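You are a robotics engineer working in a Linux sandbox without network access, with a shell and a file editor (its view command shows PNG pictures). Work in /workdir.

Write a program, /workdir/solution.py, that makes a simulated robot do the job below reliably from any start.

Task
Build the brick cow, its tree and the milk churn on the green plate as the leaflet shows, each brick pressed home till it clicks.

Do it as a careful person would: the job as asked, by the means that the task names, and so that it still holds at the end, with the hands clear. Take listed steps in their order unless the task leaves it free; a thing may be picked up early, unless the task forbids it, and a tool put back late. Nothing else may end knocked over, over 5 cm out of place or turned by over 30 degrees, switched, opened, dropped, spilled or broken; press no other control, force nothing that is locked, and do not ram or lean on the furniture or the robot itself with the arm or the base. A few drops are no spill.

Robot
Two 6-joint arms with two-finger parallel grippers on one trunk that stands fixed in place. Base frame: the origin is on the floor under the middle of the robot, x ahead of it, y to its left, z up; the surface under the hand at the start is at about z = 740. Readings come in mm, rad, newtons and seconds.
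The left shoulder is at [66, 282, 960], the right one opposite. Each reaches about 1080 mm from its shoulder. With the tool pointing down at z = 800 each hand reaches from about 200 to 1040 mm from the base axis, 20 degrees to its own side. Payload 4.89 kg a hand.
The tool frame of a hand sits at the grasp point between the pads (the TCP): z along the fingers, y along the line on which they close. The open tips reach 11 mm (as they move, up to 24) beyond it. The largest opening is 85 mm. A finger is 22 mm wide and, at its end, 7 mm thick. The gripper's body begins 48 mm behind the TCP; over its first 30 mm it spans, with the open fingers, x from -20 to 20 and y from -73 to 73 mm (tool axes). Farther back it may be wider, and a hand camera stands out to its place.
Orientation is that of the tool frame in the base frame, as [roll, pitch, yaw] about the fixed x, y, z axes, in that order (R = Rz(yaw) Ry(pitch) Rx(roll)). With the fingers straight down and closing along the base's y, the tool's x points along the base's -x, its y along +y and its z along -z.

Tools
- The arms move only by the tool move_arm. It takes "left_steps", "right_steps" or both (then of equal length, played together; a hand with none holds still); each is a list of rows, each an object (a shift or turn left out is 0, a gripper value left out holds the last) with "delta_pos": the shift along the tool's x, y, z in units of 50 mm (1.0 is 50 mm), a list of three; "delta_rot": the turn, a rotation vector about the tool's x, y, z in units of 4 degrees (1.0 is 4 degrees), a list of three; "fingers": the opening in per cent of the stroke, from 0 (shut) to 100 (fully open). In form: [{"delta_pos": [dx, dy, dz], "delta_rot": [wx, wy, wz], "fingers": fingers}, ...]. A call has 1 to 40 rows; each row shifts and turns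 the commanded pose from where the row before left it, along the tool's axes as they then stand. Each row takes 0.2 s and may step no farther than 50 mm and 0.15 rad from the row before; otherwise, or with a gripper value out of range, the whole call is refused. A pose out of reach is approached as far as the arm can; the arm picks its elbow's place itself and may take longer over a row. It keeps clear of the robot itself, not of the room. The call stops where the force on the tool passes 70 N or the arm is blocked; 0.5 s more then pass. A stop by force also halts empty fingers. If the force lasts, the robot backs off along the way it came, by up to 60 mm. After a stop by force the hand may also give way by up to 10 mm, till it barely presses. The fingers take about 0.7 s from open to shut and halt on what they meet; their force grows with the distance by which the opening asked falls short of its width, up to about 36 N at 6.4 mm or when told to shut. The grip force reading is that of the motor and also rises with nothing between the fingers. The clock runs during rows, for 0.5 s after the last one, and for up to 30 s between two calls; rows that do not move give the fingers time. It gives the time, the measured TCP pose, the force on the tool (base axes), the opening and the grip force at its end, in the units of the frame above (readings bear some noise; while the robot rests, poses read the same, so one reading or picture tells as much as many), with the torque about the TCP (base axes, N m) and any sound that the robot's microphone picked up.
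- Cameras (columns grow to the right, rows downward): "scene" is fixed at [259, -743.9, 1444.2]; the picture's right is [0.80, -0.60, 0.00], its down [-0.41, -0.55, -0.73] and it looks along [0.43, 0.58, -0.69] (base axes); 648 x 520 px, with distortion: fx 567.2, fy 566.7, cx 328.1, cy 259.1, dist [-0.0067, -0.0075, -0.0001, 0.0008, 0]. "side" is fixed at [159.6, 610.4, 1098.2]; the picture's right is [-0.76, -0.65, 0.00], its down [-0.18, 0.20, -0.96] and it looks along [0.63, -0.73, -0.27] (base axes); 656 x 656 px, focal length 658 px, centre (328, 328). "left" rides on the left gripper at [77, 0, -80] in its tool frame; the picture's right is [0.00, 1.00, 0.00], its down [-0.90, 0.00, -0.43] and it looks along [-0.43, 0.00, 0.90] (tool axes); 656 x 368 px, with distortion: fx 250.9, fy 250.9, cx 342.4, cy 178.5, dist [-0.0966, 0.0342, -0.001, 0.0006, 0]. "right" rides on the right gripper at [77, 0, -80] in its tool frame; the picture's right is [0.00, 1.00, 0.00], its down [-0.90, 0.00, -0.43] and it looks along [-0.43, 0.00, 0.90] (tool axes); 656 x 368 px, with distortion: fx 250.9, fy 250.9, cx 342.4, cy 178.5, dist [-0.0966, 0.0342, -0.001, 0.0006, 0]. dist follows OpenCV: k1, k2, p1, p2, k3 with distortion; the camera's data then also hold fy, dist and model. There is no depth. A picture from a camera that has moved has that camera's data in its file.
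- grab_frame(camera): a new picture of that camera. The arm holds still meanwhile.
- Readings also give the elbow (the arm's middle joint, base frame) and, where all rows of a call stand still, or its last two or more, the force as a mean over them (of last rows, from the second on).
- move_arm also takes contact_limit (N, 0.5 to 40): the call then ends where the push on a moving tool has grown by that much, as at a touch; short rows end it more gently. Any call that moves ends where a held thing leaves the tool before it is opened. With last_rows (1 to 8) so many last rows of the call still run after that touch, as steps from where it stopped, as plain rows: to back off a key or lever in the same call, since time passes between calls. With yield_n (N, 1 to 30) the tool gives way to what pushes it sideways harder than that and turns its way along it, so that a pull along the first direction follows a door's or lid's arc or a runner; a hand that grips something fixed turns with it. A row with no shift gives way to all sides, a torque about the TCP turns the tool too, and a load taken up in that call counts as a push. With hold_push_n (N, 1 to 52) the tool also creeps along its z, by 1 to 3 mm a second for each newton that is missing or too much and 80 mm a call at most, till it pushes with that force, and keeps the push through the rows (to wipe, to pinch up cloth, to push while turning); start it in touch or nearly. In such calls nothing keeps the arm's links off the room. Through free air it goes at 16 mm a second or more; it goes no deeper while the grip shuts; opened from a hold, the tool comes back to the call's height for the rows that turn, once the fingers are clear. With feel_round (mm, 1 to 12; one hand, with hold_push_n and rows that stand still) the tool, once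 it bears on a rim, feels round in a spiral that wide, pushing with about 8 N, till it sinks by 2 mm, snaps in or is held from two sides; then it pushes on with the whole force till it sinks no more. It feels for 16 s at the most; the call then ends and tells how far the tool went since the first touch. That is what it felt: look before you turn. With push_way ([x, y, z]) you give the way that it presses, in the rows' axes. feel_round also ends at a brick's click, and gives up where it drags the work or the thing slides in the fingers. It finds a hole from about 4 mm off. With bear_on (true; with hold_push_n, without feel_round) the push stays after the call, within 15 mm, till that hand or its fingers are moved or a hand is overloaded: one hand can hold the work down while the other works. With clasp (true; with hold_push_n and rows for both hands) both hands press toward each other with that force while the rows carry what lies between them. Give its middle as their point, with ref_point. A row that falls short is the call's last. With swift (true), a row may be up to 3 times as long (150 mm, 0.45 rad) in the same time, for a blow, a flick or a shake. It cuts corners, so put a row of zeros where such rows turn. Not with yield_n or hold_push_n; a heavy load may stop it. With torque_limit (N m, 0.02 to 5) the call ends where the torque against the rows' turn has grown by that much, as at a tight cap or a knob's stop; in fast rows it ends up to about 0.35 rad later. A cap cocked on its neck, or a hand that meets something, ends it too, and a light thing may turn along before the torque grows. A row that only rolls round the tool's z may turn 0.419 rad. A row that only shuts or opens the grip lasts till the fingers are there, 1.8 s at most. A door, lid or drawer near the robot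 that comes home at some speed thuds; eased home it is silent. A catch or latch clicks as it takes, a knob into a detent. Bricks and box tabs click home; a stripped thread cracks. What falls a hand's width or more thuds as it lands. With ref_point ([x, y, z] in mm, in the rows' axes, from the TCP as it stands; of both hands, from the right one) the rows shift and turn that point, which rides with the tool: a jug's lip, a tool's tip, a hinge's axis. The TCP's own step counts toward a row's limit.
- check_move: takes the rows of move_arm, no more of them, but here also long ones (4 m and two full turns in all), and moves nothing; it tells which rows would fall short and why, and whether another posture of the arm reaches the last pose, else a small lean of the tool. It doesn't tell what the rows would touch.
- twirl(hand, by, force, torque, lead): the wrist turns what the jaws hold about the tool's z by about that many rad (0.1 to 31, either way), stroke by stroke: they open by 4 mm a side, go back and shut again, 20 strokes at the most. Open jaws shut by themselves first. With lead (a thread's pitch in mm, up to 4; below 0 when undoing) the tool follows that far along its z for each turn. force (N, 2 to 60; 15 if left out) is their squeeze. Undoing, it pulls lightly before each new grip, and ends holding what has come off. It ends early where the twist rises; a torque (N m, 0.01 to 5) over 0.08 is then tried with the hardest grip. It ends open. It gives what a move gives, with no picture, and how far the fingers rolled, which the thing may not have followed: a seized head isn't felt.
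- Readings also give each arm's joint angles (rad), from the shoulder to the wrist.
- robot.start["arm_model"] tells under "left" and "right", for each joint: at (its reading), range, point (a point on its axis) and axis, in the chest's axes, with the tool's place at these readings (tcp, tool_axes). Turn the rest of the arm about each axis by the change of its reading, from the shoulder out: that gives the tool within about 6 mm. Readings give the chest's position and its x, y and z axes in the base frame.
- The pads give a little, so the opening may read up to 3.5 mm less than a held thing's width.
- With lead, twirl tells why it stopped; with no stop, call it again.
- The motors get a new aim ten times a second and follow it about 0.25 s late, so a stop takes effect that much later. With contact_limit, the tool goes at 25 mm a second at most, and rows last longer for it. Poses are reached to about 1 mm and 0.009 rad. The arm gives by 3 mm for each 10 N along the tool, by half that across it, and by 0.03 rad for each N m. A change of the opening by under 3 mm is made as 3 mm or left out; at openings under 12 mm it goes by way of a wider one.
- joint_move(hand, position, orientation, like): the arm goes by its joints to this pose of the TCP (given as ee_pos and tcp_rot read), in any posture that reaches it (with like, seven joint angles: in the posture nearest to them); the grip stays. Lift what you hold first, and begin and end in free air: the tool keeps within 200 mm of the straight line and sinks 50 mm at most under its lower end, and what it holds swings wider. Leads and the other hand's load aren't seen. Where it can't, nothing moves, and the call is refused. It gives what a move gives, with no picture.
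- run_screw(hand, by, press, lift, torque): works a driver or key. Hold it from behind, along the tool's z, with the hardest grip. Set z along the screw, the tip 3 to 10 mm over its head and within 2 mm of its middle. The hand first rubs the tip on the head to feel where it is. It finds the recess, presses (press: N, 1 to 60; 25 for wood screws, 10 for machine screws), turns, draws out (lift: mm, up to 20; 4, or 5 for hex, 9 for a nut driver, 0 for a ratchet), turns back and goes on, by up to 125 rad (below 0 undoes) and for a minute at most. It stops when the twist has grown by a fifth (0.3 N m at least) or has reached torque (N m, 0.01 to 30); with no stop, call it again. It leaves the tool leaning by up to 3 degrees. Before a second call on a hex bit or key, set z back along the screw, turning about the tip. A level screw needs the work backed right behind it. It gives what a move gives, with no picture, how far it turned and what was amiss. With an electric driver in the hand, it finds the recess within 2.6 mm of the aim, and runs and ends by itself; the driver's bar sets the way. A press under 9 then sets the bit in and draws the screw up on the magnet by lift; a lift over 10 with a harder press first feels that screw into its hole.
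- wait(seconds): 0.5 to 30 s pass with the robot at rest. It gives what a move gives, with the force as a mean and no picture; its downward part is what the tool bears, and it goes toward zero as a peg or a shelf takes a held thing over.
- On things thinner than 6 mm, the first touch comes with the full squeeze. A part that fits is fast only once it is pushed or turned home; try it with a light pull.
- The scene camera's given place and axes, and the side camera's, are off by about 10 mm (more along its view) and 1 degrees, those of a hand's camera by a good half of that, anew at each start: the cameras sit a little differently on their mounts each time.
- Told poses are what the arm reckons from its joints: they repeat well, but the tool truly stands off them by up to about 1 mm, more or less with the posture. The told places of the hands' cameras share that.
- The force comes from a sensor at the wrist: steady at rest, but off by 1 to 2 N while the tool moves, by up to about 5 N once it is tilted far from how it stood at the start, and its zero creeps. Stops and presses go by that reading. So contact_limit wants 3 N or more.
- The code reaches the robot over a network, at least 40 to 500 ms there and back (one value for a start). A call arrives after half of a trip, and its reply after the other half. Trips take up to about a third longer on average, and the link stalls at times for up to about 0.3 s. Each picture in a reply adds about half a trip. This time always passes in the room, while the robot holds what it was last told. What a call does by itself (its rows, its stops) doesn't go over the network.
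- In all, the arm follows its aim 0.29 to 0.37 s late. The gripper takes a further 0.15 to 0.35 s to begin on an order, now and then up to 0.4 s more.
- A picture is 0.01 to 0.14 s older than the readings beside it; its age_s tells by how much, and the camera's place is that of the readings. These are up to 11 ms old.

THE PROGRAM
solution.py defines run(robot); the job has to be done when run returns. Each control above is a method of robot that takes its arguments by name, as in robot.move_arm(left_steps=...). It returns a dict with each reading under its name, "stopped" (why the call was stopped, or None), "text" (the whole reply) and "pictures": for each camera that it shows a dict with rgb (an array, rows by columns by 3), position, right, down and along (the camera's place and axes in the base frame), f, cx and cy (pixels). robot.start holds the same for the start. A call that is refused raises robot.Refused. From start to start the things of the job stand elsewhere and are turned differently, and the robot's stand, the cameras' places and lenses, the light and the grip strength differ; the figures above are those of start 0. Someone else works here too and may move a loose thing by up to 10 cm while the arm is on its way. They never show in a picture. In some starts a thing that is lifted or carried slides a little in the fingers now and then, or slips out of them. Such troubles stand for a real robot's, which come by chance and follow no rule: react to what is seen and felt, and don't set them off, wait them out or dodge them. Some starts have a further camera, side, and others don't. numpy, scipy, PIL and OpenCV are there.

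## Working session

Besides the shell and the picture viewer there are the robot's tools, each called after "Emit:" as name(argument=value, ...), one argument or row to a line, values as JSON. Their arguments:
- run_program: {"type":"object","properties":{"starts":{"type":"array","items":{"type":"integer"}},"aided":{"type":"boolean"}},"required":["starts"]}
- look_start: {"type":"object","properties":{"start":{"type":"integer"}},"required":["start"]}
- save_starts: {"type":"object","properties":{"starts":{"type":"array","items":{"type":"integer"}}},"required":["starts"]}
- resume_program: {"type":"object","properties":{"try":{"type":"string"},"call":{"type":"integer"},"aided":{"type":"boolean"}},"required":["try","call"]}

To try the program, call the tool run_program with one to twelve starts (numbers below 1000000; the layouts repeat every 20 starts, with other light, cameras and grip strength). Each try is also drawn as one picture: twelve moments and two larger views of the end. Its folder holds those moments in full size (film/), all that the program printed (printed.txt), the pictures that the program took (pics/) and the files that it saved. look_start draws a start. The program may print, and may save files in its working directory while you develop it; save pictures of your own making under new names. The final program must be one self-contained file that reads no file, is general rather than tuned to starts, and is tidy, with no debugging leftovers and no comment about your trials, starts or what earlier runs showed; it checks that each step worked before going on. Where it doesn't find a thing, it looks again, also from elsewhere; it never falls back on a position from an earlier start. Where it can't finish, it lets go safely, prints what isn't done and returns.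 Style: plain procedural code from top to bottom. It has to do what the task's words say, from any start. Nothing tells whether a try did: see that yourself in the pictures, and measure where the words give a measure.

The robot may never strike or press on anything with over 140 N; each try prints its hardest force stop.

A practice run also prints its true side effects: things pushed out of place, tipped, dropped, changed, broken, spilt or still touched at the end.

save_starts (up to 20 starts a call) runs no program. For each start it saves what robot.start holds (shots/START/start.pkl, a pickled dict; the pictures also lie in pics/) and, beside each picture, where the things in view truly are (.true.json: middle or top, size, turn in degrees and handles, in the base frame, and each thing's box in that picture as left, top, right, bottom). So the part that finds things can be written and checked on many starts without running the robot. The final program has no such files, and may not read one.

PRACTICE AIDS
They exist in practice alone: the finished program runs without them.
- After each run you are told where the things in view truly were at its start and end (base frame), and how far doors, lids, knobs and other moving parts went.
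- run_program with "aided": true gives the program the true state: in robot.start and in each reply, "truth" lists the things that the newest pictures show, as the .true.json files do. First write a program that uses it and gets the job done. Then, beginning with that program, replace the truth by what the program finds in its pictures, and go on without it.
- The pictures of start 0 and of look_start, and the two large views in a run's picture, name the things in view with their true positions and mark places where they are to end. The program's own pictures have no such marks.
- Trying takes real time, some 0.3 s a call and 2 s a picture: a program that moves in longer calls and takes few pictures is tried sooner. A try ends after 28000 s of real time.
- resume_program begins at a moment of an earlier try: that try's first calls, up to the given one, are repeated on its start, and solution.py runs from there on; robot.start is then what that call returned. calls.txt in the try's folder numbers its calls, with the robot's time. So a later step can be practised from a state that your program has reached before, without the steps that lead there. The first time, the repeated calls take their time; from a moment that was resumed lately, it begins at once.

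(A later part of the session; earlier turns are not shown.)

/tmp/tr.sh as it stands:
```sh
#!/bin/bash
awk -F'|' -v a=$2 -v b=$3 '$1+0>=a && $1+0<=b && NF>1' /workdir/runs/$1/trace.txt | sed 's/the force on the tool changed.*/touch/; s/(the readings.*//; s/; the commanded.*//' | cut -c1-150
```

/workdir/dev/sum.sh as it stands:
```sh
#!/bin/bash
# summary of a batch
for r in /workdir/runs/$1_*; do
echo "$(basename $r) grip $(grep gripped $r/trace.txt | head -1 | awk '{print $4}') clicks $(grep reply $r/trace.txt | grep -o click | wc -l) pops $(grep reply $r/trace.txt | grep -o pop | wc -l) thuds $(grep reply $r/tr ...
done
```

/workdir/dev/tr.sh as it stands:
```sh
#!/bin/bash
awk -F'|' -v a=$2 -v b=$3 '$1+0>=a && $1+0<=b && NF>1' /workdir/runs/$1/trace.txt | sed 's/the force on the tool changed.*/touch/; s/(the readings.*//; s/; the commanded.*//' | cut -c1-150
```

Emit:
run_program(
  starts=[40,41,42,43,44,45,46,47,48,49,50,51],
)

```text
start 40: the program ran to its end; ended at 884 s after 528 calls; force stops 0; side effects: none; picture: runs/021_start40/film.png
truly, at the start (base frame, mm): green base plate middle [662.0, -116.0, 745.0], turned 34.0 degrees; black two-by-two brick middle [726.0, 323.0, 752.0], turned -10.0 degrees; black two-by-two brick middle [663.0, -407.0, 752.0], turned -46.0 degrees; white two-by-two brick middle [694.0, -486.0, 752.0], turned 137.0 degrees; white two-by-two brick middle [917.0, 185.0, 752.0], turned 135.0 degrees; white two-by-six brick middle [937.0, 48.0, 752.0], turned 92.0 degrees; brown two-by-two brick middle [727.0, 46.0, 752.0], turned 88.0 degrees; white two-by-two brick middle [590.0, 152.0, 752.0], turned -167.0 degrees; brown two-by-three brick middle [675.0, 220.0, 752.0], turned 168.0 degrees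; white two-by-four building plate middle [803.0, 44.0, 745.0], turned -130.0 degrees; red two-by-three brick middle [637.0, 55.0, 752.0], turned 40.0 degrees; white two-by-four brick middle [661.0, -343.0, 752.0], turned -171.0 degrees; brown two-by-four brick middle [829.0, 183.0, 752.0], turned 179.0 degrees; pink two-by-two sloped brick middle [626.0, -562.0, 752.0], turned 172.0 degrees; yellow round brick middle [570.0, -513.0, 752.0], turned 98.0 degrees; yellow round brick middle [720.0, -266.0, 752.0], turned 82.0 degrees
truly, at the end (base frame, mm): green base plate middle [663.0, -118.0, 745.0], turned 33.0 degrees; black two-by-two brick middle [660.0, -82.0, 758.0], turned -57.0 degrees; black two-by-two brick middle [713.0, -47.0, 758.0], turned 33.0 degrees; white two-by-two brick middle [660.0, -82.0, 777.0], turned -147.0 degrees; white two-by-two brick middle [687.0, -65.0, 816.0], turned -147.0 degrees; white two-by-six brick middle [686.0, -65.0, 797.0], turned -147.0 degrees; brown two-by-two brick middle [713.0, -48.0, 816.0], turned 33.0 degrees; white two-by-two brick middle [713.0, -47.0, 777.0], turned 123.0 degrees; brown two-by-three brick middle [653.0, -87.0, 816.0], turned -147.0 degrees; white two-by-four building plate middle [700.0, -56.0, 829.0], turned -147.0 degrees; red two-by-three brick middle [653.0, -87.0, 835.0], turned 33.0 degrees; white two-by-four brick middle [646.0, -91.0, 854.0], turned -147.0 degrees; brown two-by-four brick middle [660.0, -82.0, 873.0], turned 123.0 degrees; pink two-by-two sloped brick middle [633.0, -100.0, 873.0], turned -147.0 degrees; yellow round brick middle [666.0, -107.0, 893.0], turned 114.0 degrees; yellow round brick middle [640.0, -67.0, 893.0], turned 111.0 degrees
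165|276 !search [937.00 48.00]
296|479 !put back white 2x4 plate
The cow, the tree and the churn are built.
calls 529 real s 559

start 41: the program ran to its end; ended at 898 s after 589 calls; force stops 0; side effects: none; picture: runs/021_start41/film.png
truly, at the start (base frame, mm): green base plate middle [757.0, -238.0, 745.0], turned -7.0 degrees; black two-by-two brick middle [842.0, 182.0, 752.0], turned 177.0 degrees; black two-by-two brick middle [734.0, -591.0, 752.0], turned -116.0 degrees; white two-by-two brick middle [608.0, -173.0, 752.0], turned 91.0 degrees; white two-by-two brick middle [547.0, 126.0, 752.0], turned -177.0 degrees; white two-by-six brick middle [687.0, 190.0, 752.0], turned -93.0 degrees; brown two-by-two brick middle [566.0, 208.0, 752.0], turned 122.0 degrees; white two-by-two brick middle [819.0, 80.0, 752.0], turned -118.0 degrees; brown two-by-three brick middle [541.0, -53.0, 752.0], turned -41.0 degrees; white two-by-four building plate middle [523.0, -156.0, 745.0], turned -87.0 degrees; red two-by-three brick middle [694.0, 41.0, 752.0], turned -20.0 degrees; white two-by-four brick middle [538.0, -470.0, 752.0], turned -89.0 degrees; brown two-by-four brick middle [616.0, 381.0, 752.0], turned -73.0 degrees; pink two-by-two sloped brick middle [516.0, -379.0, 752.0], turned -148.0 degrees; yellow round brick middle [717.0, -347.0, 752.0], turned 152.0 degrees; yellow round brick middle [683.0, -365.0, 752.0], turned 88.0 degrees
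truly, at the end (base frame, mm): green base plate middle [758.0, -237.0, 745.0], turned -5.0 degrees; black two-by-two brick middle [777.0, -206.0, 758.0], turned 175.0 degrees; black two-by-two brick middle [841.0, -212.0, 758.0], turned -95.0 degrees; white two-by-two brick middle [841.0, -212.0, 777.0], turned 85.0 degrees; white two-by-two brick middle [777.0, -206.0, 777.0], turned 175.0 degrees; white two-by-six brick middle [809.0, -209.0, 797.0], turned 175.0 degrees; brown two-by-two brick middle [841.0, -212.0, 816.0], turned 85.0 degrees; white two-by-two brick middle [809.0, -209.0, 816.0], turned 175.0 degrees; brown two-by-three brick middle [769.0, -206.0, 816.0], turned -5.0 degrees; white two-by-four building plate middle [825.0, -211.0, 829.0], turned 175.0 degrees; red two-by-three brick middle [769.0, -206.0, 835.0], turned -5.0 degrees; white two-by-four brick middle [761.0, -205.0, 854.0], turned -5.0 degrees; brown two-by-four brick middle [777.0, -206.0, 873.0], turned 85.0 degrees; pink two-by-two sloped brick middle [745.0, -204.0, 873.0], turned 175.0 degrees; yellow round brick middle [771.0, -182.0, 893.0], turned -178.0 degrees; yellow round brick middle [767.0, -230.0, 893.0], turned 109.0 degrees
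161|249 !dropped white 2x2
161|249 !search [730.00 -105.70]
182|275 !put back white 2x2
353|528 !put back white 2x4
518|792 !dropped brown round
518|792 !search [761.60 88.30]
The cow, the tree and the churn are built.
calls 590 real s 564

start 42: the program ran to its end; ended at 975 s after 594 calls; force stops 0; side effects: none; picture: runs/021_start42/film.png
truly, at the start (base frame, mm): green base plate middle [739.0, -240.0, 745.0], turned 5.0 degrees; black two-by-two brick middle [533.0, -205.0, 752.0], turned 116.0 degrees; black two-by-two brick middle [473.0, -107.0, 752.0], turned 135.0 degrees; white two-by-two brick middle [772.0, -90.0, 752.0], turned 75.0 degrees; white two-by-two brick middle [703.0, -9.0, 752.0], turned 46.0 degrees; white two-by-six brick middle [592.0, 134.0, 752.0], turned 64.0 degrees; brown two-by-two brick middle [650.0, 281.0, 752.0], turned -30.0 degrees; white two-by-two brick middle [501.0, 333.0, 752.0], turned -142.0 degrees; brown two-by-three brick middle [488.0, 49.0, 752.0], turned 133.0 degrees; white two-by-four building plate middle [572.0, -90.0, 745.0], turned 139.0 degrees; red two-by-three brick middle [670.0, -126.0, 752.0], turned 93.0 degrees; white two-by-four brick middle [577.0, -576.0, 752.0], turned 67.0 degrees; brown two-by-four brick middle [775.0, 190.0, 752.0], turned 127.0 degrees; pink two-by-two sloped brick middle [521.0, -280.0, 752.0], turned -26.0 degrees; yellow round brick middle [497.0, -367.0, 752.0], turned 156.0 degrees; yellow round brick middle [748.0, -612.0, 752.0], turned -85.0 degrees
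truly, at the end (base frame, mm): green base plate middle [739.0, -239.0, 745.0], turned 4.0 degrees; black two-by-two brick middle [817.0, -202.0, 758.0], turned 94.0 degrees; black two-by-two brick middle [753.0, -206.0, 758.0], turned 94.0 degrees; white two-by-two brick middle [753.0, -206.0, 777.0], turned 94.0 degrees; white two-by-two brick middle [817.0, -202.0, 777.0], turned 4.0 degrees; white two-by-six brick middle [785.0, -204.0, 797.0], turned 4.0 degrees; brown two-by-two brick middle [817.0, -202.0, 816.0], turned 4.0 degrees; white two-by-two brick middle [785.0, -204.0, 816.0], turned 94.0 degrees; brown two-by-three brick middle [745.0, -207.0, 816.0], turned -176.0 degrees; white two-by-four building plate middle [801.0, -203.0, 829.0], turned -176.0 degrees; red two-by-three brick middle [745.0, -207.0, 835.0], turned 4.0 degrees; white two-by-four brick middle [737.0, -207.0, 854.0], turned -176.0 degrees; brown two-by-four brick middle [753.0, -206.0, 873.0], turned 94.0 degrees; pink two-by-two sloped brick middle [721.0, -208.0, 874.0], turned -176.0 degrees; yellow round brick middle [747.0, -230.0, 893.0], turned 160.0 degrees; yellow round brick middle [743.0, -182.0, 892.0], turned -64.0 degrees
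238|392 !put back white 2x2
292|482 !put back red 2x3
453|755 !dropped brown round
453|755 !search [671.60 -275.70]
562|932 !dropped lime 2x2
562|932 !search [604.80 -337.30]
The cow, the tree and the churn are built.
calls 595 real s 582

start 43: the program ran to its end; ended at 901 s after 570 calls; force stops 0; side effects: none; picture: runs/021_start43/film.png
truly, at the start (base frame, mm): green base plate middle [762.0, -158.0, 745.0], turned -93.0 degrees; black two-by-two brick middle [646.0, -135.0, 752.0], turned -118.0 degrees; black two-by-two brick middle [642.0, -304.0, 752.0], turned 130.0 degrees; white two-by-two brick middle [878.0, -377.0, 752.0], turned 23.0 degrees; white two-by-two brick middle [816.0, 83.0, 752.0], turned -141.0 degrees; white two-by-six brick middle [871.0, 302.0, 752.0], turned -167.0 degrees; brown two-by-two brick middle [892.0, 137.0, 752.0], turned 177.0 degrees; white two-by-two brick middle [922.0, 47.0, 752.0], turned -25.0 degrees; brown two-by-three brick middle [635.0, 47.0, 752.0], turned 73.0 degrees; white two-by-four building plate middle [631.0, 157.0, 745.0], turned -54.0 degrees; red two-by-three brick middle [731.0, 14.0, 752.0], turned -2.0 degrees; white two-by-four brick middle [828.0, -577.0, 752.0], turned 51.0 degrees; brown two-by-four brick middle [734.0, 316.0, 752.0], turned 74.0 degrees; pink two-by-two sloped brick middle [625.0, -230.0, 752.0], turned 80.0 degrees; yellow round brick middle [891.0, -326.0, 752.0], turned -152.0 degrees; yellow round brick middle [731.0, -575.0, 752.0], turned 155.0 degrees
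truly, at the end (base frame, mm): green base plate middle [759.0, -157.0, 745.0], turned -94.0 degrees; black two-by-two brick middle [728.0, -139.0, 758.0], turned -94.0 degrees; black two-by-two brick middle [732.0, -75.0, 758.0], turned 86.0 degrees; white two-by-two brick middle [732.0, -75.0, 777.0], turned -4.0 degrees; white two-by-two brick middle [728.0, -139.0, 777.0], turned -94.0 degrees; white two-by-six brick middle [730.0, -107.0, 797.0], turned 86.0 degrees; brown two-by-two brick middle [732.0, -75.0, 816.0], turned 176.0 degrees; white two-by-two brick middle [730.0, -107.0, 816.0], turned -94.0 degrees; brown two-by-three brick middle [727.0, -147.0, 816.0], turned 86.0 degrees; white two-by-four building plate middle [731.0, -91.0, 829.0], turned -94.0 degrees; red two-by-three brick middle [728.0, -147.0, 835.0], turned -94.0 degrees; white two-by-four brick middle [727.0, -155.0, 854.0], turned 86.0 degrees; brown two-by-four brick middle [728.0, -139.0, 873.0], turned -4.0 degrees; pink two-by-two sloped brick middle [726.0, -171.0, 873.0], turned -94.0 degrees; yellow round brick middle [752.0, -149.0, 893.0], turned -160.0 degrees; yellow round brick middle [704.0, -145.0, 893.0], turned -179.0 degrees
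231|349 !search [635.00 46.00]
452|697 !put back grey round
556|879 !no click lime 2x2
The cow, the tree and the churn are built.
calls 571 real s 570

start 44: the program ran to its end; ended at 929 s after 602 calls; force stops 0; side effects: none; picture: runs/021_start44/film.png
truly, at the start (base frame, mm): green base plate middle [558.0, -151.0, 745.0], turned -89.0 degrees; black two-by-two brick middle [698.0, -210.0, 752.0], turned 148.0 degrees; black two-by-two brick middle [451.0, -384.0, 752.0], turned -39.0 degrees; white two-by-two brick middle [427.0, -81.0, 752.0], turned 155.0 degrees; white two-by-two brick middle [675.0, -148.0, 752.0], turned -173.0 degrees; white two-by-six brick middle [495.0, 224.0, 752.0], turned 81.0 degrees; brown two-by-two brick middle [684.0, -11.0, 752.0], turned -132.0 degrees; white two-by-two brick middle [630.0, 69.0, 752.0], turned -178.0 degrees; brown two-by-three brick middle [693.0, 216.0, 752.0], turned -9.0 degrees; white two-by-four building plate middle [435.0, 388.0, 745.0], turned -142.0 degrees; red two-by-three brick middle [485.0, 47.0, 752.0], turned 178.0 degrees; white two-by-four brick middle [631.0, -324.0, 752.0], turned -10.0 degrees; brown two-by-four brick middle [518.0, 350.0, 752.0], turned 118.0 degrees; pink two-by-two sloped brick middle [599.0, -465.0, 752.0], turned 134.0 degrees; yellow round brick middle [531.0, -295.0, 752.0], turned 142.0 degrees; yellow round brick middle [589.0, -592.0, 752.0], turned 85.0 degrees
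truly, at the end (base frame, mm): green base plate middle [555.0, -151.0, 745.0], turned -88.0 degrees; black two-by-two brick middle [588.0, -165.0, 758.0], turned -178.0 degrees; black two-by-two brick middle [590.0, -229.0, 758.0], turned 2.0 degrees; white two-by-two brick middle [589.0, -197.0, 816.0], turned -178.0 degrees; white two-by-two brick middle [590.0, -229.0, 777.0], turned -178.0 degrees; white two-by-six brick middle [589.0, -197.0, 797.0], turned 92.0 degrees; brown two-by-two brick middle [590.0, -229.0, 816.0], turned -178.0 degrees; white two-by-two brick middle [588.0, -165.0, 777.0], turned -178.0 degrees; brown two-by-three brick middle [588.0, -157.0, 816.0], turned -88.0 degrees; white two-by-four building plate middle [590.0, -213.0, 829.0], turned 92.0 degrees; red two-by-three brick middle [588.0, -157.0, 835.0], turned 92.0 degrees; white two-by-four brick middle [588.0, -149.0, 854.0], turned 92.0 degrees; brown two-by-four brick middle [588.0, -165.0, 873.0], turned -178.0 degrees; pink two-by-two sloped brick middle [587.0, -133.0, 873.0], turned 92.0 degrees; yellow round brick middle [612.0, -156.0, 893.0], turned 144.0 degrees; yellow round brick middle [564.0, -158.0, 893.0], turned 117.0 degrees
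114|164 !put back black 2x2
148|212 !put back white 2x2
350|523 !put back brown 2x4
425|642 !firm up {'click': 14, 'pop': 1} 1
441|661 !firm up {'click': 14, 'pop': 1} 1
441|661 !no click yellow round
497|756 !put back grey round
567|873 !no click lime 4x4 plate
The cow, the tree and the churn are built.
calls 603 real s 589

start 45: the program ran to its end; ended at 1079 s after 704 calls; force stops 0; side effects: none; picture: runs/021_start45/film.png
truly, at the start (base frame, mm): green base plate middle [845.0, -119.0, 745.0], turned -117.0 degrees; black two-by-two brick middle [707.0, -11.0, 752.0], turned 95.0 degrees; black two-by-two brick middle [820.0, -315.0, 752.0], turned 153.0 degrees; white two-by-two brick middle [757.0, -601.0, 752.0], turned -29.0 degrees; white two-by-two brick middle [672.0, 285.0, 752.0], turned -172.0 degrees; white two-by-six brick middle [960.0, 198.0, 752.0], turned -4.0 degrees; brown two-by-two brick middle [758.0, 78.0, 752.0], turned -80.0 degrees; white two-by-two brick middle [815.0, 126.0, 752.0], turned -14.0 degrees; brown two-by-three brick middle [817.0, 245.0, 752.0], turned 65.0 degrees; white two-by-four building plate middle [836.0, 378.0, 745.0], turned 107.0 degrees; red two-by-three brick middle [894.0, 92.0, 752.0], turned 53.0 degrees; white two-by-four brick middle [742.0, -305.0, 752.0], turned 5.0 degrees; brown two-by-four brick middle [646.0, 111.0, 752.0], turned -33.0 degrees; pink two-by-two sloped brick middle [888.0, -270.0, 752.0], turned -111.0 degrees; yellow round brick middle [674.0, -456.0, 752.0], turned -172.0 degrees; yellow round brick middle [723.0, -460.0, 752.0], turned -91.0 degrees
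truly, at the end (base frame, mm): green base plate middle [844.0, -118.0, 745.0], turned -117.0 degrees; black two-by-two brick middle [852.0, -32.0, 758.0], turned 63.0 degrees; black two-by-two brick middle [823.0, -89.0, 758.0], turned 153.0 degrees; white two-by-two brick middle [852.0, -32.0, 777.0], turned -27.0 degrees; white two-by-two brick middle [837.0, -61.0, 816.0], turned -117.0 degrees; white two-by-six brick middle [837.0, -61.0, 797.0], turned 63.0 degrees; brown two-by-two brick middle [852.0, -32.0, 816.0], turned -117.0 degrees; white two-by-two brick middle [823.0, -89.0, 777.0], turned -27.0 degrees; brown two-by-three brick middle [819.0, -96.0, 816.0], turned 63.0 degrees; white two-by-four building plate middle [845.0, -46.0, 829.0], turned -117.0 degrees; red two-by-three brick middle [819.0, -96.0, 835.0], turned 63.0 degrees; white two-by-four brick middle [816.0, -104.0, 854.0], turned 63.0 degrees; brown two-by-four brick middle [823.0, -89.0, 873.0], turned -27.0 degrees; pink two-by-two sloped brick middle [809.0, -118.0, 874.0], turned -117.0 degrees; yellow round brick middle [798.0, -86.0, 893.0], turned -138.0 degrees; yellow round brick middle [841.0, -107.0, 893.0], turned -58.0 degrees
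363|574 !no click white 2x4 plate
389|609 !put back white 2x4
404|635 !dropped white 2x4
404|635 !search [750.00 -304.00]
416|645 !voted grey round [616.00 18.00 743.65] 0.93
641|979 !missed left [1.60 -2.30 -3.70 -0.01 0.01 -0.00] [500.00 540.00 1000.00] [0.70 -0.50 -0.40]
The cow, the tree and the churn are built.
calls 705 real s 650

start 46: the program ran to its end; ended at 1145 s after 808 calls; force stops 0; side effects: none; picture: runs/021_start46/film.png
truly, at the start (base frame, mm): green base plate middle [580.0, -152.0, 745.0], turned -89.0 degrees; black two-by-two brick middle [603.0, 363.0, 752.0], turned 40.0 degrees; black two-by-two brick middle [688.0, -230.0, 752.0], turned 75.0 degrees; white two-by-two brick middle [423.0, -235.0, 752.0], turned -179.0 degrees; white two-by-two brick middle [577.0, 49.0, 752.0], turned -60.0 degrees; white two-by-six brick middle [667.0, 229.0, 752.0], turned 3.0 degrees; brown two-by-two brick middle [603.0, -15.0, 752.0], turned -138.0 degrees; white two-by-two brick middle [503.0, 214.0, 752.0], turned -2.0 degrees; brown two-by-three brick middle [505.0, 116.0, 752.0], turned 12.0 degrees; white two-by-four building plate middle [456.0, 320.0, 745.0], turned -83.0 degrees; red two-by-three brick middle [502.0, -14.0, 752.0], turned -98.0 degrees; white two-by-four brick middle [471.0, -382.0, 752.0], turned 27.0 degrees; brown two-by-four brick middle [417.0, -69.0, 752.0], turned -85.0 degrees; pink two-by-two sloped brick middle [512.0, -535.0, 752.0], turned 122.0 degrees; yellow round brick middle [683.0, -316.0, 752.0], turned 174.0 degrees; yellow round brick middle [429.0, -137.0, 752.0], turned 32.0 degrees
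truly, at the end (base frame, mm): green base plate middle [586.0, -154.0, 745.0], turned -91.0 degrees; black two-by-two brick middle [618.0, -170.0, 758.0], turned -1.0 degrees; black two-by-two brick middle [617.0, -234.0, 758.0], turned 89.0 degrees; white two-by-two brick middle [618.0, -202.0, 816.0], turned 179.0 degrees; white two-by-two brick middle [618.0, -170.0, 777.0], turned -1.0 degrees; white two-by-six brick middle [618.0, -202.0, 797.0], turned -91.0 degrees; brown two-by-two brick middle [617.0, -234.0, 816.0], turned -91.0 degrees; white two-by-two brick middle [617.0, -234.0, 777.0], turned -1.0 degrees; brown two-by-three brick middle [618.0, -162.0, 816.0], turned -91.0 degrees; white two-by-four building plate middle [618.0, -218.0, 829.0], turned -91.0 degrees; red two-by-three brick middle [618.0, -162.0, 835.0], turned -91.0 degrees; white two-by-four brick middle [619.0, -154.0, 854.0], turned 89.0 degrees; brown two-by-four brick middle [618.0, -170.0, 873.0], turned 179.0 degrees; pink two-by-two sloped brick middle [619.0, -138.0, 873.0], turned 89.0 degrees; yellow round brick middle [595.0, -162.0, 893.0], turned -139.0 degrees; yellow round brick middle [643.0, -162.0, 892.0], turned -4.0 degrees
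223|317 !put back brown 2x2
517|769 !no click lime 4x4 plate
530|785 !no click lime 4x4 plate
561|824 !firm up {'click': 18, 'pop': 0} 1
575|840 !firm up {'click': 18, 'pop': 0} 1
591|861 !firm up {'click': 18, 'pop': 0} 1
607|880 !firm up {'click': 18, 'pop': 0} 1
607|880 !no click lime 4x4 plate
621|898 !no click from above lime 4x4 plate
643|929 !no click lime 4x4 plate
656|945 !no click lime 4x4 plate
688|985 !firm up {'click': 18, 'pop': 0} 1
702|1001 !firm up {'click': 18, 'pop': 0} 1
717|1021 !firm up {'click': 18, 'pop': 0} 1
732|1039 !firm up {'click': 18, 'pop': 0} 1
732|1039 !no click lime 4x4 plate
747|1058 !no click from above lime 4x4 plate
770|1092 !search [665.00 -506.00]
The cow, the tree and the churn are built.
calls 809 real s 750

start 47: the program ran to its end; ended at 958 s after 701 calls; force stops 0; side effects: none; picture: runs/021_start47/film.png
truly, at the start (base frame, mm): green base plate middle [665.0, -219.0, 745.0], turned -3.0 degrees; black two-by-two brick middle [463.0, 161.0, 752.0], turned 127.0 degrees; black two-by-two brick middle [488.0, -367.0, 752.0], turned 114.0 degrees; white two-by-two brick middle [507.0, -89.0, 752.0], turned 5.0 degrees; white two-by-two brick middle [661.0, 305.0, 752.0], turned 28.0 degrees; white two-by-six brick middle [530.0, 105.0, 752.0], turned 72.0 degrees; brown two-by-two brick middle [695.0, 7.0, 752.0], turned -15.0 degrees; white two-by-two brick middle [632.0, -4.0, 752.0], turned 49.0 degrees; brown two-by-three brick middle [498.0, 231.0, 752.0], turned 114.0 degrees; white two-by-four building plate middle [737.0, 208.0, 745.0], turned 19.0 degrees; red two-by-three brick middle [567.0, -44.0, 752.0], turned 99.0 degrees; white two-by-four brick middle [594.0,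 -391.0, 752.0], turned -102.0 degrees; brown two-by-four brick middle [577.0, 331.0, 752.0], turned 110.0 degrees; pink two-by-two sloped brick middle [572.0, -495.0, 752.0], turned 127.0 degrees; yellow round brick middle [478.0, -476.0, 752.0], turned 147.0 degrees; yellow round brick middle [485.0, -563.0, 752.0], turned -120.0 degrees
truly, at the end (base frame, mm): green base plate middle [665.0, -218.0, 745.0], turned -3.0 degrees; black two-by-two brick middle [747.0, -191.0, 758.0], turned 87.0 degrees; black two-by-two brick middle [683.0, -187.0, 758.0], turned 177.0 degrees; white two-by-two brick middle [747.0, -191.0, 777.0], turned -4.0 degrees; white two-by-two brick middle [715.0, -189.0, 816.0], turned -3.0 degrees; white two-by-six brick middle [715.0, -189.0, 797.0], turned -3.0 degrees; brown two-by-two brick middle [747.0, -191.0, 816.0], turned -3.0 degrees; white two-by-two brick middle [683.0, -187.0, 777.0], turned -3.0 degrees; brown two-by-three brick middle [675.0, -187.0, 816.0], turned 177.0 degrees; white two-by-four building plate middle [731.0, -190.0, 829.0], turned -3.0 degrees; red two-by-three brick middle [675.0, -187.0, 835.0], turned 177.0 degrees; white two-by-four brick middle [667.0, -186.0, 854.0], turned 177.0 degrees; brown two-by-four brick middle [683.0, -187.0, 873.0], turned 87.0 degrees; pink two-by-two sloped brick middle [652.0, -185.0, 873.0], turned 177.0 degrees; yellow round brick middle [677.0, -163.0, 893.0], turned 161.0 degrees; yellow round brick middle [674.0, -211.0, 893.0], turned -97.0 degrees
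110|155 !search [489.00 -368.00]
357|492 !dropped white 2x4
357|492 !search [716.30 -190.90]
556|777 !no click lime 4x4 plate
569|793 !no click lime 4x4 plate
599|829 !firm up {'click': 18, 'pop': 0} 1
612|845 !firm up {'click': 18, 'pop': 0} 1
628|864 !firm up {'click': 18, 'pop': 0} 1
645|882 !firm up {'click': 18, 'pop': 0} 1
645|882 !no click lime 4x4 plate
659|899 !no click from above lime 4x4 plate
The cow, the tree and the churn are built.
calls 702 real s 591

start 48: the program ran to its end; ended at 1221 s after 675 calls; force stops 0; side effects: none; picture: runs/021_start48/film.png
truly, at the start (base frame, mm): green base plate middle [708.0, -101.0, 745.0], turned -89.0 degrees; black two-by-two brick middle [590.0, -64.0, 752.0], turned -22.0 degrees; black two-by-two brick middle [713.0, -523.0, 752.0], turned -150.0 degrees; white two-by-two brick middle [819.0, -261.0, 752.0], turned -73.0 degrees; white two-by-two brick middle [901.0, 234.0, 752.0], turned 46.0 degrees; white two-by-six brick middle [840.0, -131.0, 752.0], turned -116.0 degrees; brown two-by-two brick middle [834.0, 16.0, 752.0], turned -17.0 degrees; white two-by-two brick middle [696.0, 253.0, 752.0], turned -92.0 degrees; brown two-by-three brick middle [613.0, 328.0, 752.0], turned -170.0 degrees; white two-by-four building plate middle [853.0, 95.0, 745.0], turned 103.0 degrees; red two-by-three brick middle [697.0, 82.0, 752.0], turned 6.0 degrees; white two-by-four brick middle [615.0, -462.0, 752.0], turned 29.0 degrees; brown two-by-four brick middle [628.0, 153.0, 752.0], turned -81.0 degrees; pink two-by-two sloped brick middle [844.0, -386.0, 752.0], turned 28.0 degrees; yellow round brick middle [727.0, -262.0, 752.0], turned -174.0 degrees; yellow round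 brick middle [814.0, -207.0, 752.0], turned 150.0 degrees
truly, at the end (base frame, mm): green base plate middle [698.0, -89.0, 745.0], turned -90.0 degrees; black two-by-two brick middle [665.0, -73.0, 758.0], turned 0.0 degrees; black two-by-two brick middle [665.0, -9.0, 758.0], turned -90.0 degrees; white two-by-two brick middle [665.0, -9.0, 777.0], turned -90.0 degrees; white two-by-two brick middle [665.0, -41.0, 816.0], turned 0.0 degrees; white two-by-six brick middle [665.0, -41.0, 796.0], turned -90.0 degrees; brown two-by-two brick middle [665.0, -9.0, 816.0], turned 0.0 degrees; white two-by-two brick middle [665.0, -73.0, 777.0], turned -90.0 degrees; brown two-by-three brick middle [666.0, -81.0, 816.0], turned 90.0 degrees; white two-by-four building plate middle [665.0, -25.0, 829.0], turned 90.0 degrees; red two-by-three brick middle [666.0, -81.0, 835.0], turned 90.0 degrees; white two-by-four brick middle [666.0, -89.0, 854.0], turned 90.0 degrees; brown two-by-four brick middle [666.0, -73.0, 873.0], turned -180.0 degrees; pink two-by-two sloped brick middle [666.0, -105.0, 873.0], turned -90.0 degrees; yellow round brick middle [642.0, -82.0, 893.0], turned -143.0 degrees; yellow round brick middle [690.0, -81.0, 892.0], turned -179.0 degrees
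196|353 !search [835.00 17.00]
237|420 !dropped white 2x2
237|420 !search [809.70 102.80]
289|510 !no click brown 2x3
309|544 !put back red 2x3
323|574 !put back red 2x3
387|696 !dropped white 2x4
387|696 !search [672.80 -86.30]
399|712 !voted white 2x4 [663.37 -164.88 751.26] 3.83
411|737 !lying white 2x4 [663.37 -160.88 771.26] 8.60 misfit 4.97 centre [666.89 -147.19 762.36] up [0.02 -0.02 1.00] x [0.14 0.99 0.02]
411|737 !righting right width 31.80 approach [-0.02 0.00 -1.00] release [0.00 0.00 -1.00] up [-0.00 -0.02 1.00] at [800.04 -289.75 739.94]
434|784 !plate found [700.00 -91.00 739.26 -0.00 -0.00 -90.86]
542|974 !no click yellow round
542|974 !put back yellow round
The cow, the tree and the churn are built.
calls 676 real s 703

start 49: the program ran to its end; ended at 799 s after 518 calls; force stops 0; side effects: none; picture: runs/021_start49/film.png
truly, at the start (base frame, mm): green base plate middle [600.0, -33.0, 745.0], turned -165.0 degrees; black two-by-two brick middle [658.0, 100.0, 752.0], turned -71.0 degrees; black two-by-two brick middle [758.0, -1.0, 752.0], turned -51.0 degrees; white two-by-two brick middle [562.0, -165.0, 752.0], turned -118.0 degrees; white two-by-two brick middle [820.0, 433.0, 752.0], turned -102.0 degrees; white two-by-six brick middle [835.0, -72.0, 752.0], turned 178.0 degrees; brown two-by-two brick middle [628.0, 166.0, 752.0], turned -76.0 degrees; white two-by-two brick middle [550.0, 485.0, 752.0], turned 165.0 degrees; brown two-by-three brick middle [576.0, 101.0, 752.0], turned -169.0 degrees; white two-by-four building plate middle [881.0, 139.0, 745.0], turned -29.0 degrees; red two-by-three brick middle [754.0, 134.0, 752.0], turned 47.0 degrees; white two-by-four brick middle [582.0, -264.0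, 752.0], turned 101.0 degrees; brown two-by-four brick middle [733.0, 401.0, 752.0], turned 17.0 degrees; pink two-by-two sloped brick middle [691.0, -287.0, 752.0], turned -69.0 degrees; yellow round brick middle [522.0, -221.0, 752.0], turned 38.0 degrees; yellow round brick middle [532.0, -277.0, 752.0], turned -78.0 degrees
truly, at the end (base frame, mm): green base plate middle [597.0, -32.0, 745.0], turned -166.0 degrees; black two-by-two brick middle [666.0, 18.0, 758.0], turned -76.0 degrees; black two-by-two brick middle [604.0, 3.0, 758.0], turned -76.0 degrees; white two-by-two brick middle [666.0, 18.0, 777.0], turned -76.0 degrees; white two-by-two brick middle [604.0, 3.0, 777.0], turned -76.0 degrees; white two-by-six brick middle [635.0, 11.0, 797.0], turned -166.0 degrees; brown two-by-two brick middle [667.0, 18.0, 816.0], turned -76.0 degrees; white two-by-two brick middle [636.0, 11.0, 816.0], turned -166.0 degrees; brown two-by-three brick middle [597.0, 1.0, 816.0], turned -166.0 degrees; white two-by-four building plate middle [651.0, 15.0, 829.0], turned 14.0 degrees; red two-by-three brick middle [597.0, 1.0, 835.0], turned 14.0 degrees; white two-by-four brick middle [589.0, -1.0, 854.0], turned -166.0 degrees; brown two-by-four brick middle [604.0, 3.0, 873.0], turned -76.0 degrees; pink two-by-two sloped brick middle [573.0, -5.0, 873.0], turned -166.0 degrees; yellow round brick middle [591.0, 24.0, 893.0], turned 52.0 degrees; yellow round brick middle [603.0, -22.0, 893.0], turned -51.0 degrees
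The cow, the tree and the churn are built.
calls 519 real s 526

start 50: the program ran to its end; ended at 798 s after 559 calls; force stops 0; side effects: none; picture: runs/021_start50/film.png
truly, at the start (base frame, mm): green base plate middle [663.0, -253.0, 745.0], turned 97.0 degrees; black two-by-two brick middle [580.0, -87.0, 752.0], turned -60.0 degrees; black two-by-two brick middle [486.0, -287.0, 752.0], turned 171.0 degrees; white two-by-two brick middle [585.0, -543.0, 752.0], turned -138.0 degrees; white two-by-two brick middle [487.0, 153.0, 752.0], turned -136.0 degrees; white two-by-six brick middle [465.0, 41.0, 752.0], turned -9.0 degrees; brown two-by-two brick middle [479.0, -73.0, 752.0], turned 74.0 degrees; white two-by-two brick middle [656.0, -80.0, 752.0], turned 20.0 degrees; brown two-by-three brick middle [590.0, 50.0, 752.0], turned -90.0 degrees; white two-by-four building plate middle [704.0, 203.0, 745.0], turned 127.0 degrees; red two-by-three brick middle [514.0, -164.0, 752.0], turned -174.0 degrees; white two-by-four brick middle [440.0, -547.0, 752.0], turned 80.0 degrees; brown two-by-four brick middle [501.0, 330.0, 752.0], turned -179.0 degrees; pink two-by-two sloped brick middle [567.0, -450.0, 752.0], turned 9.0 degrees; yellow round brick middle [411.0, -294.0, 752.0], turned -4.0 degrees; yellow round brick middle [545.0, -220.0, 752.0], turned 45.0 degrees
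truly, at the end (base frame, mm): green base plate middle [659.0, -253.0, 745.0], turned 97.0 degrees; black two-by-two brick middle [626.0, -241.0, 758.0], turned -83.0 degrees; black two-by-two brick middle [618.0, -177.0, 758.0], turned -173.0 degrees; white two-by-two brick middle [622.0, -209.0, 816.0], turned 7.0 degrees; white two-by-two brick middle [618.0, -177.0, 777.0], turned -173.0 degrees; white two-by-six brick middle [622.0, -209.0, 797.0], turned 97.0 degrees; brown two-by-two brick middle [619.0, -177.0, 816.0], turned 7.0 degrees; white two-by-two brick middle [626.0, -241.0, 777.0], turned 7.0 degrees; brown two-by-three brick middle [627.0, -249.0, 816.0], turned 97.0 degrees; white two-by-four building plate middle [621.0, -193.0, 829.0], turned 97.0 degrees; red two-by-three brick middle [627.0, -249.0, 835.0], turned 97.0 degrees; white two-by-four brick middle [629.0, -257.0, 854.0], turned 97.0 degrees; brown two-by-four brick middle [627.0, -241.0, 873.0], turned -173.0 degrees; pink two-by-two sloped brick middle [631.0, -273.0, 874.0], turned -83.0 degrees; yellow round brick middle [604.0, -252.0, 893.0], turned 3.0 degrees; yellow round brick middle [652.0, -246.0, 892.0], turned 48.0 degrees
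123|170 !search [656.00 -80.00]
201|274 !firm up {'click': 5, 'pop': 1} 1
217|291 !firm up {'click': 5, 'pop': 1} 1
217|291 !no click white 2x6
The cow, the tree and the churn are built.
calls 560 real s 525

start 51: the program ran to its end; ended at 1871 s after 1183 calls; force stops 0; side effects: none; picture: runs/021_start51/film.png
truly, at the start (base frame, mm): green base plate middle [586.0, -73.0, 745.0], turned -87.0 degrees; black two-by-two brick middle [453.0, -99.0, 752.0], turned -77.0 degrees; black two-by-two brick middle [752.0, 23.0, 752.0], turned -99.0 degrees; white two-by-two brick middle [670.0, -301.0, 752.0], turned 119.0 degrees; white two-by-two brick middle [508.0, 126.0, 752.0], turned -102.0 degrees; white two-by-six brick middle [537.0, 248.0, 752.0], turned -81.0 degrees; brown two-by-two brick middle [551.0, 391.0, 752.0], turned 20.0 degrees; white two-by-two brick middle [488.0, 461.0, 752.0], turned -66.0 degrees; brown two-by-three brick middle [468.0, 239.0, 752.0], turned 143.0 degrees; white two-by-four building plate middle [681.0, 111.0, 745.0], turned 11.0 degrees; red two-by-three brick middle [845.0, 190.0, 752.0], turned -50.0 degrees; white two-by-four brick middle [508.0, -543.0, 752.0], turned 87.0 degrees; brown two-by-four brick middle [815.0, 282.0, 752.0], turned 173.0 degrees; pink two-by-two sloped brick middle [581.0, -352.0, 752.0], turned -74.0 degrees; yellow round brick middle [693.0, -151.0, 752.0], turned 107.0 degrees; yellow round brick middle [714.0, -402.0, 752.0], turned 31.0 degrees
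truly, at the end (base frame, mm): green base plate middle [585.0, -71.0, 745.0], turned -86.0 degrees; black two-by-two brick middle [618.0, -85.0, 758.0], turned -86.0 degrees; black two-by-two brick middle [623.0, -148.0, 758.0], turned -86.0 degrees; white two-by-two brick middle [621.0, -116.0, 816.0], turned -176.0 degrees; white two-by-two brick middle [618.0, -85.0, 777.0], turned -86.0 degrees; white two-by-six brick middle [621.0, -116.0, 797.0], turned -86.0 degrees; brown two-by-two brick middle [623.0, -148.0, 816.0], turned 4.0 degrees; white two-by-two brick middle [623.0, -148.0, 777.0], turned -86.0 degrees; brown two-by-three brick middle [618.0, -76.0, 816.0], turned -86.0 degrees; white two-by-four building plate middle [622.0, -132.0, 829.0], turned -86.0 degrees; red two-by-three brick middle [618.0, -76.0, 835.0], turned -86.0 degrees; white two-by-four brick middle [617.0, -68.0, 854.0], turned -86.0 degrees; brown two-by-four brick middle [619.0, -84.0, 873.0], turned -176.0 degrees; pink two-by-two sloped brick middle [616.0, -52.0, 873.0], turned 94.0 degrees; yellow round brick middle [642.0, -74.0, 892.0], turned 103.0 degrees; yellow round brick middle [594.0, -78.0, 893.0], turned 64.0 degrees
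 !lying white 2x2 [624.00 202.00 764.18] 7.67 misfit 18.12 centre [624.70 200.29 752.12] up [-0.41 0.91 0.05] x [-0.15 -0.12 0.98]
321|533 !righting right width 31.80 approach [0.35 -0.39 -0.85] release [-0.29 0.65 -0.71] up [-0.09 0.19 0.98] at [614.31 202.77 743.56]
345|579 !voted white 2x2 [612.00 198.00 756.18] 3.47
357|600 !lying white 2x2 [608.00 202.00 764.18] 7.71 misfit 17.65 centre [612.05 204.58 755.27] up [0.95 0.28 0.14] x [-0.11 -0.11 0.99]
357|600 !righting left width 31.80 approach [-0.69 -0.16 -0.71] release [0.48 0.14 -0.87] up [0.12 0.04 0.99] at [626.88 212.08 742.17]
379|635 !voted white 2x2 [624.00 210.00 752.18] 3.66
391|656 !lying white 2x2 [624.00 210.00 756.18] 8.61 misfit 18.92 centre [626.55 212.61 752.46] up [-0.70 0.71 -0.08] x [-0.19 -0.08 0.98]
391|656 !righting right width 31.80 approach [0.48 -0.23 -0.85] release [-0.51 0.49 -0.71] up [-0.24 0.23 0.94] at [631.02 218.75 745.49]
415|703 !voted white 2x2 [628.00 222.00 756.18] 3.44
427|724 !lying white 2x2 [624.00 218.00 764.18] 7.68 misfit 18.14 centre [626.33 218.50 752.79] up [-0.68 0.71 -0.18] x [-0.19 0.07 0.98]
427|724 !righting right width 31.80 approach [0.54 -0.46 -0.70] release [-0.50 0.50 -0.71] up [-0.13 0.13 0.98] at [629.95 220.23 743.07]
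576|956 !no plan white 2x2
628|1015 !voted grey round [1104.00 -414.00 744.18] 2.91
641|1047 !lying grey round [1116.00 -414.00 780.18] 0.37 misfit 81.14 centre [943.53 -282.90 764.07] up [1.00 0.02 0.02] x [-0.02 1.00 -0.01]
692|1105 !voted grey round [1104.00 -414.00 744.18] 2.92
705|1139 !lying grey round [1116.00 -414.00 780.18] 0.23 misfit 52.51 centre [554.76 -89.37 758.59] up [-0.38 0.67 0.63] x [-0.92 -0.32 -0.22]
756|1193 !voted grey round [628.00 222.00 752.18] 4.12
768|1223 !lying grey round [628.00 222.00 752.18] 2.79 misfit 9.90 centre [631.61 219.28 752.99] up [0.15 -0.02 -0.99] x [0.98 0.11 0.15]
768|1223 !righting left width 32.12 approach [-0.71 0.00 -0.71] release [0.50 -0.00 -0.87] up [0.99 -0.02 -0.11] at [617.08 210.18 758.08]
790|1258 !voted grey round [624.00 210.00 756.18] 3.46
802|1279 !lying grey round [620.00 214.00 764.18] 7.77 misfit 9.08 centre [623.65 212.34 755.90] up [1.00 0.02 0.09] x [-0.09 -0.04 1.00]
802|1279 !righting left width 31.58 approach [-0.71 -0.01 -0.71] release [0.48 0.52 -0.71] up [-0.06 -0.06 1.00] at [630.05 220.76 741.57]
1132|1787 !firm up {'click': 17, 'pop': 1} 2
1143|1799 !firm up {'click': 19, 'pop': 1} 0
The cow, the tree and the churn are built.
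calls 1184 real s 1049
```

```bash
cd /workdir && dev/sum.sh 021 | cut -c1-330; for r in 021_start46 021_start47 021_start44; do echo == $r; a=$(grep "PLAN 18" runs/$r/trace.txt | head -1 | cut -d'|' -f1); b=$(grep "PLAN 19" runs/$r/trace.txt | head -1 | cut -d'|' -f1); dev/tr.sh $r $a $b | grep -v "rim \|sight \|firm up" | awk '/ press /{last=$0; if($3=="8.00" && prev ~ /hover/) print; if ($3!="6.00") prev=$0; next} {if ($0 ~ /no click|PLAN/ && last!="") {print last; last=""}; if ($0 !~ / plate \[/ || prev ~ /held/) print; prev=$0}' | cut -c1-130; done
```

```text
021_start40 grip 43.60 clicks 20 pops 0 thuds 0 t 524|877: 296 put back white 2x4 plate;
021_start41 grip 44.00 clicks 20 pops 0 thuds 0 t 585|891: 161 dropped white 2x2;182 put back white 2x2;353 put back white 2x4;518 dropped brown round;
021_start42 grip 28.20 clicks 20 pops 0 thuds 1 t 590|968: 238 put back white 2x2;292 put back red 2x3;453 dropped brown round;562 dropped lime 2x2;
021_start43 grip 36.80 clicks 20 pops 0 thuds 0 t 567|896: 452 put back grey round;556 no click lime 2x2;
021_start44 grip 42.00 clicks 21 pops 1 thuds 0 t 598|921: 114 put back black 2x2;148 put back white 2x2;350 put back brown 2x4;425 firm up {'click': 14, 'pop': 1} 1;441 firm up {'click': 14, 'pop': 1} 1;441 no click yellow round;497 put back grey round;567 no click lime 4x4 plate;
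021_start45 grip 21.00 clicks 20 pops 0 thuds 0 t 700|1071: 363 no click white 2x4 plate;389 put back white 2x4;404 dropped white 2x4;641 missed left;
021_start46 grip 21.40 clicks 20 pops 0 thuds 0 t 804|1137: 223 put back brown 2x2;517 no click lime 4x4 plate;530 no click lime 4x4 plate;561 firm up {'click': 18, 'pop': 0} 1;575 firm up {'click': 18, 'pop': 0} 1;591 firm up {'click': 18, 'pop': 0} 1;607 firm up {'click': 18, 'pop': 0} 1;607 no click lime 4x4 plate;621 no clic
021_start47 grip 20.80 clicks 20 pops 0 thuds 0 t 697|951: 357 dropped white 2x4;556 no click lime 4x4 plate;569 no click lime 4x4 plate;599 firm up {'click': 18, 'pop': 0} 1;612 firm up {'click': 18, 'pop': 0} 1;628 firm up {'click': 18, 'pop': 0} 1;645 firm up {'click': 18, 'pop': 0} 1;645 no click lime 4x4 plate;659 no click 
021_start48 grip 22.80 clicks 20 pops 0 thuds 2 t 671|1212: 237 dropped white 2x2;289 no click brown 2x3;309 put back red 2x3;323 put back red 2x3;387 dropped white 2x4;411 righting right;434 plate found;542 no click yellow round;542 put back yellow round;
021_start49 grip 28.90 clicks 20 pops 0 thuds 0 t 514|792: 
021_start50 grip 31.90 clicks 21 pops 1 thuds 0 t 555|791: 201 firm up {'click': 5, 'pop': 1} 1;217 firm up {'click': 5, 'pop': 1} 1;217 no click white 2x6;
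021_start51 grip 29.30 clicks 21 pops 1 thuds 0 t 1179|1863: 113 righting left;147 righting left;181 righting left;215 righting right;251 righting right;287 righting left;321 righting right;357 righting left;391 righting right;427 righting right;576 no plan white 2x2;768 righting left;802 righting left;1132 firm up {'click': 17,
== 021_start46
497|736 PLAN 18 lime 4x4 plate right direct 0.03 at [749.00 -335.00] grasp [0.00 0.00 0.00] tilt 0.00
504|748 gripped 63.60 22.20 off [-0.37 -0.55 0.68 -0.20 0.06 -0.27] seen [-0.04 -0.02 0.17] 0.99 free [-0.14 0.14 -0.15]
507|756 held dx -0.06 [0.02 -0.10] 0.97 free [-0.17 0.10 -0.12]
507|756 plate [-0.23 0.05 0.02 -0.12 -0.07 -0.08] fit 0.80
507|756 seat [-0.10 -0.12 0.01] 0.62
510|760 hover [0.22 -0.26 7.50 -0.35 -0.14 0.23] 0.39 0.00
512|763  press 8.00 h 3.35 F 10.70 side [-1.93 2.44] xy [0.23 -0.26]
514|765  press 12.00 h 3.05 F 19.70 side [-2.75 4.40] xy [0.33 -0.26]
517|769 !no click lime 4x4 plate
528|783  press 16.00 h 2.81 F 27.90 side [-2.21 5.09] xy [0.30 -0.17]
530|785 !no click lime 4x4 plate
605|878  press 22.00 h -0.61 F 32.00 side [-2.68 6.95] xy [-0.12 -0.60]
607|880 !no click lime 4x4 plate
619|896  press 18.00 h 3.25 F 33.90 side [-3.76 7.85] xy [-0.23 -0.36]
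621|898 !no click from above lime 4x4 plate
621|898 PLAN 18 lime 4x4 plate right direct 0.03 at [551.85 -89.51] grasp [0.00 0.00 0.00] tilt 0.00
628|908 gripped 63.60 21.80 off [-0.70 -0.21 0.10 -0.27 0.17 -0.24] seen [-0.02 0.02 0.34] 0.94 free [-0.02 0.02 -0.06]
631|913 held dx -0.00 [0.01 0.04] 0.94 free [-0.00 -0.01 -0.07]
631|913 plate [0.39 -0.75 -0.23 -0.16 -0.20 -0.20] fit 0.81
631|913 seat [-0.30 -0.38 -0.00] 0.77
634|918 hover [0.43 -0.11 6.20 -0.05 0.02 0.27] 0.49 0.00
636|920 hover [0.34 -0.01 7.30 0.25 0.02 -0.02] 0.34 0.00
638|922  press 8.00 h 3.05 F 10.00 side [-1.88 1.14] xy [0.13 -0.24]
640|925  press 12.00 h 2.95 F 19.40 side [-2.67 3.30] xy [0.23 -0.34]
643|929 !no click lime 4x4 plate
654|943  press 16.00 h 1.76 F 26.20 side [-2.75 4.09] xy [0.29 -0.20]
656|945 !no click lime 4x4 plate
730|1036  press 20.00 h 2.17 F 34.30 side [-2.00 8.31] xy [0.17 -0.77]
732|1039 !no click lime 4x4 plate
745|1055  press 20.00 h 2.96 F 37.40 side [-4.90 8.18] xy [0.29 -1.02]
747|1058 !no click from above lime 4x4 plate
747|1058 PLAN 18 lime 4x4 plate right direct 0.03 at [554.08 -89.21] grasp [0.00 0.00 0.00] tilt 0.00
754|1068 gripped 63.60 21.90 off [0.29 -0.20 -0.49 -0.07 -0.02 -0.15] seen [0.28 0.03 0.29] 0.92 free [0.32 0.03 -0.33]
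757|1073 held dx -0.01 [0.01 0.04] 0.92 free [0.30 0.03 -0.26]
757|1073 plate [0.46 -0.87 -0.19 -0.27 -0.07 -0.27] fit 0.78
757|1073 seat [-0.24 -0.21 0.02] 0.78
760|1077 hover [0.15 -0.24 7.27 -0.08 -0.03 0.02] 0.29 0.00
762|1080  press 8.00 h 2.14 F 6.50 side [0.10 1.29] xy [0.07 -0.26]
764|1082 reply click None
764|1082  press 12.00 h -0.96 F 9.50 side [-0.60 2.28] xy [-0.14 -0.46]
767|1086 PLAN 19 lime 2x2 right direct 0.42 at [665.00 -506.00] grasp [0.00 0.00 -90.01] tilt 0.00
== 021_start47
527|740 PLAN 18 lime 4x4 plate right direct 0.03 at [496.00 -218.00] grasp [0.00 0.00 -90.01] tilt 0.00
534|750 gripped 63.50 21.20 off [-0.21 0.13 0.20 -0.02 -0.20 0.21] seen [-0.12 -0.09 -0.20] 0.99 free [-0.22 0.19 -0.22]
537|756 held dx -0.02 [-0.00 -0.02] 0.92 free [-0.20 0.16 -0.42]
537|756 plate [-0.05 0.19 -0.06 -0.03 0.00 0.03] fit 0.84
537|756 seat [0.13 0.51 -0.04] 0.88
540|760 hover [-0.41 0.02 7.00 0.21 0.12 0.25] 0.45 0.00
542|762 hover [-0.58 0.11 7.90 -0.07 -0.29 0.08] 0.60 0.00
544|764 hover [-0.15 0.70 7.50 0.10 0.12 0.08] 0.73 0.00
546|766 hover [-0.04 0.61 7.30 0.10 0.12 0.08] 0.62 0.00
548|768 hover [-0.27 -0.21 6.80 -0.19 -0.29 0.08] 0.35 0.00
550|770  press 8.00 h 4.30 F 12.60 side [2.62 0.84] xy [-0.05 0.19]
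553|773  press 14.00 h 1.00 F 19.60 side [3.08 2.96] xy [-0.94 0.14]
556|777 !no click lime 4x4 plate
567|791  press 16.00 h 2.11 F 26.30 side [3.77 2.49] xy [-0.29 0.06]
569|793 !no click lime 4x4 plate
643|880  press 24.00 h -0.10 F 33.90 side [5.97 0.13] xy [-0.91 -0.22]
645|882 !no click lime 4x4 plate
657|897  press 18.00 h 4.17 F 36.90 side [8.19 2.60] xy [-0.21 0.05]
659|899 !no click from above lime 4x4 plate
659|899 PLAN 18 lime 4x4 plate right direct 0.00 at [599.96 -246.88] grasp [0.00 0.00 -90.01] tilt 0.00
666|908 gripped 63.50 20.90 off [1.03 -0.09 0.57 -0.00 -0.14 -0.00] seen [0.33 -0.07 0.06] 0.93 free [0.42 0.00 -0.50]
669|912 held dx -0.01 [-0.01 -0.02] 0.95 free [0.37 0.05 -0.46]
669|912 plate [-0.47 -0.44 0.43 -0.11 -0.12 0.23] fit 0.85
669|912 seat [0.05 0.37 -0.01] 0.92
672|916 hover [0.26 0.16 6.28 0.03 -0.35 0.10] 0.33 0.00
674|918  press 8.00 h 3.44 F 9.90 side [2.42 0.55] xy [0.20 0.14]
675|919 reply click None
675|919  press 10.00 h 0.44 F 8.90 side [1.94 0.32] xy [0.12 0.03]
678|923 PLAN 19 lime 2x2 right direct 0.36 at [814.00 -315.00] grasp [0.00 0.00 -90.01] tilt 0.00
== 021_start44
542|837 PLAN 18 lime 4x4 plate right direct 0.01 at [440.00 -202.00] grasp [0.00 0.00 0.00] tilt 0.00
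549|847 gripped 63.60 41.90 off [-0.61 0.37 0.09 -0.17 -0.21 -0.20] seen [-0.12 -0.03 -0.14] 0.99 free [-0.11 0.03 -0.14]
552|854 held dx -0.01 [-0.02 -0.02] 0.98 free [-0.13 0.03 -0.08]
552|854 plate [0.03 0.46 0.24 -0.04 -0.03 0.15] fit 0.86
552|854 seat [-0.49 -0.34 0.05] 0.74
555|858 hover [0.60 0.19 6.59 0.01 -0.09 0.24] 0.67 0.00
557|861 hover [-0.38 -0.48 7.20 0.02 -0.20 0.24] 0.66 0.00
559|863 hover [0.27 0.50 6.59 -0.27 0.03 0.07] 0.58 0.00
561|865 hover [0.14 0.16 6.99 0.20 -0.20 0.01] 0.21 0.00
563|868  press 8.00 h 3.90 F 13.10 side [-1.73 2.51] xy [0.24 -0.03]
564|869  press 10.00 h 3.90 F 17.70 side [-2.30 3.82] xy [0.34 -0.13]
567|873 !no click lime 4x4 plate
578|888 reply click None
578|888  press 16.00 h -2.51 F 15.70 side [-1.07 1.98] xy [0.81 -0.84]
580|890 PLAN 19 lime 2x2 right direct 0.67 at [544.00 -528.00] grasp [0.00 0.00 -90.01] tilt 0.00
```

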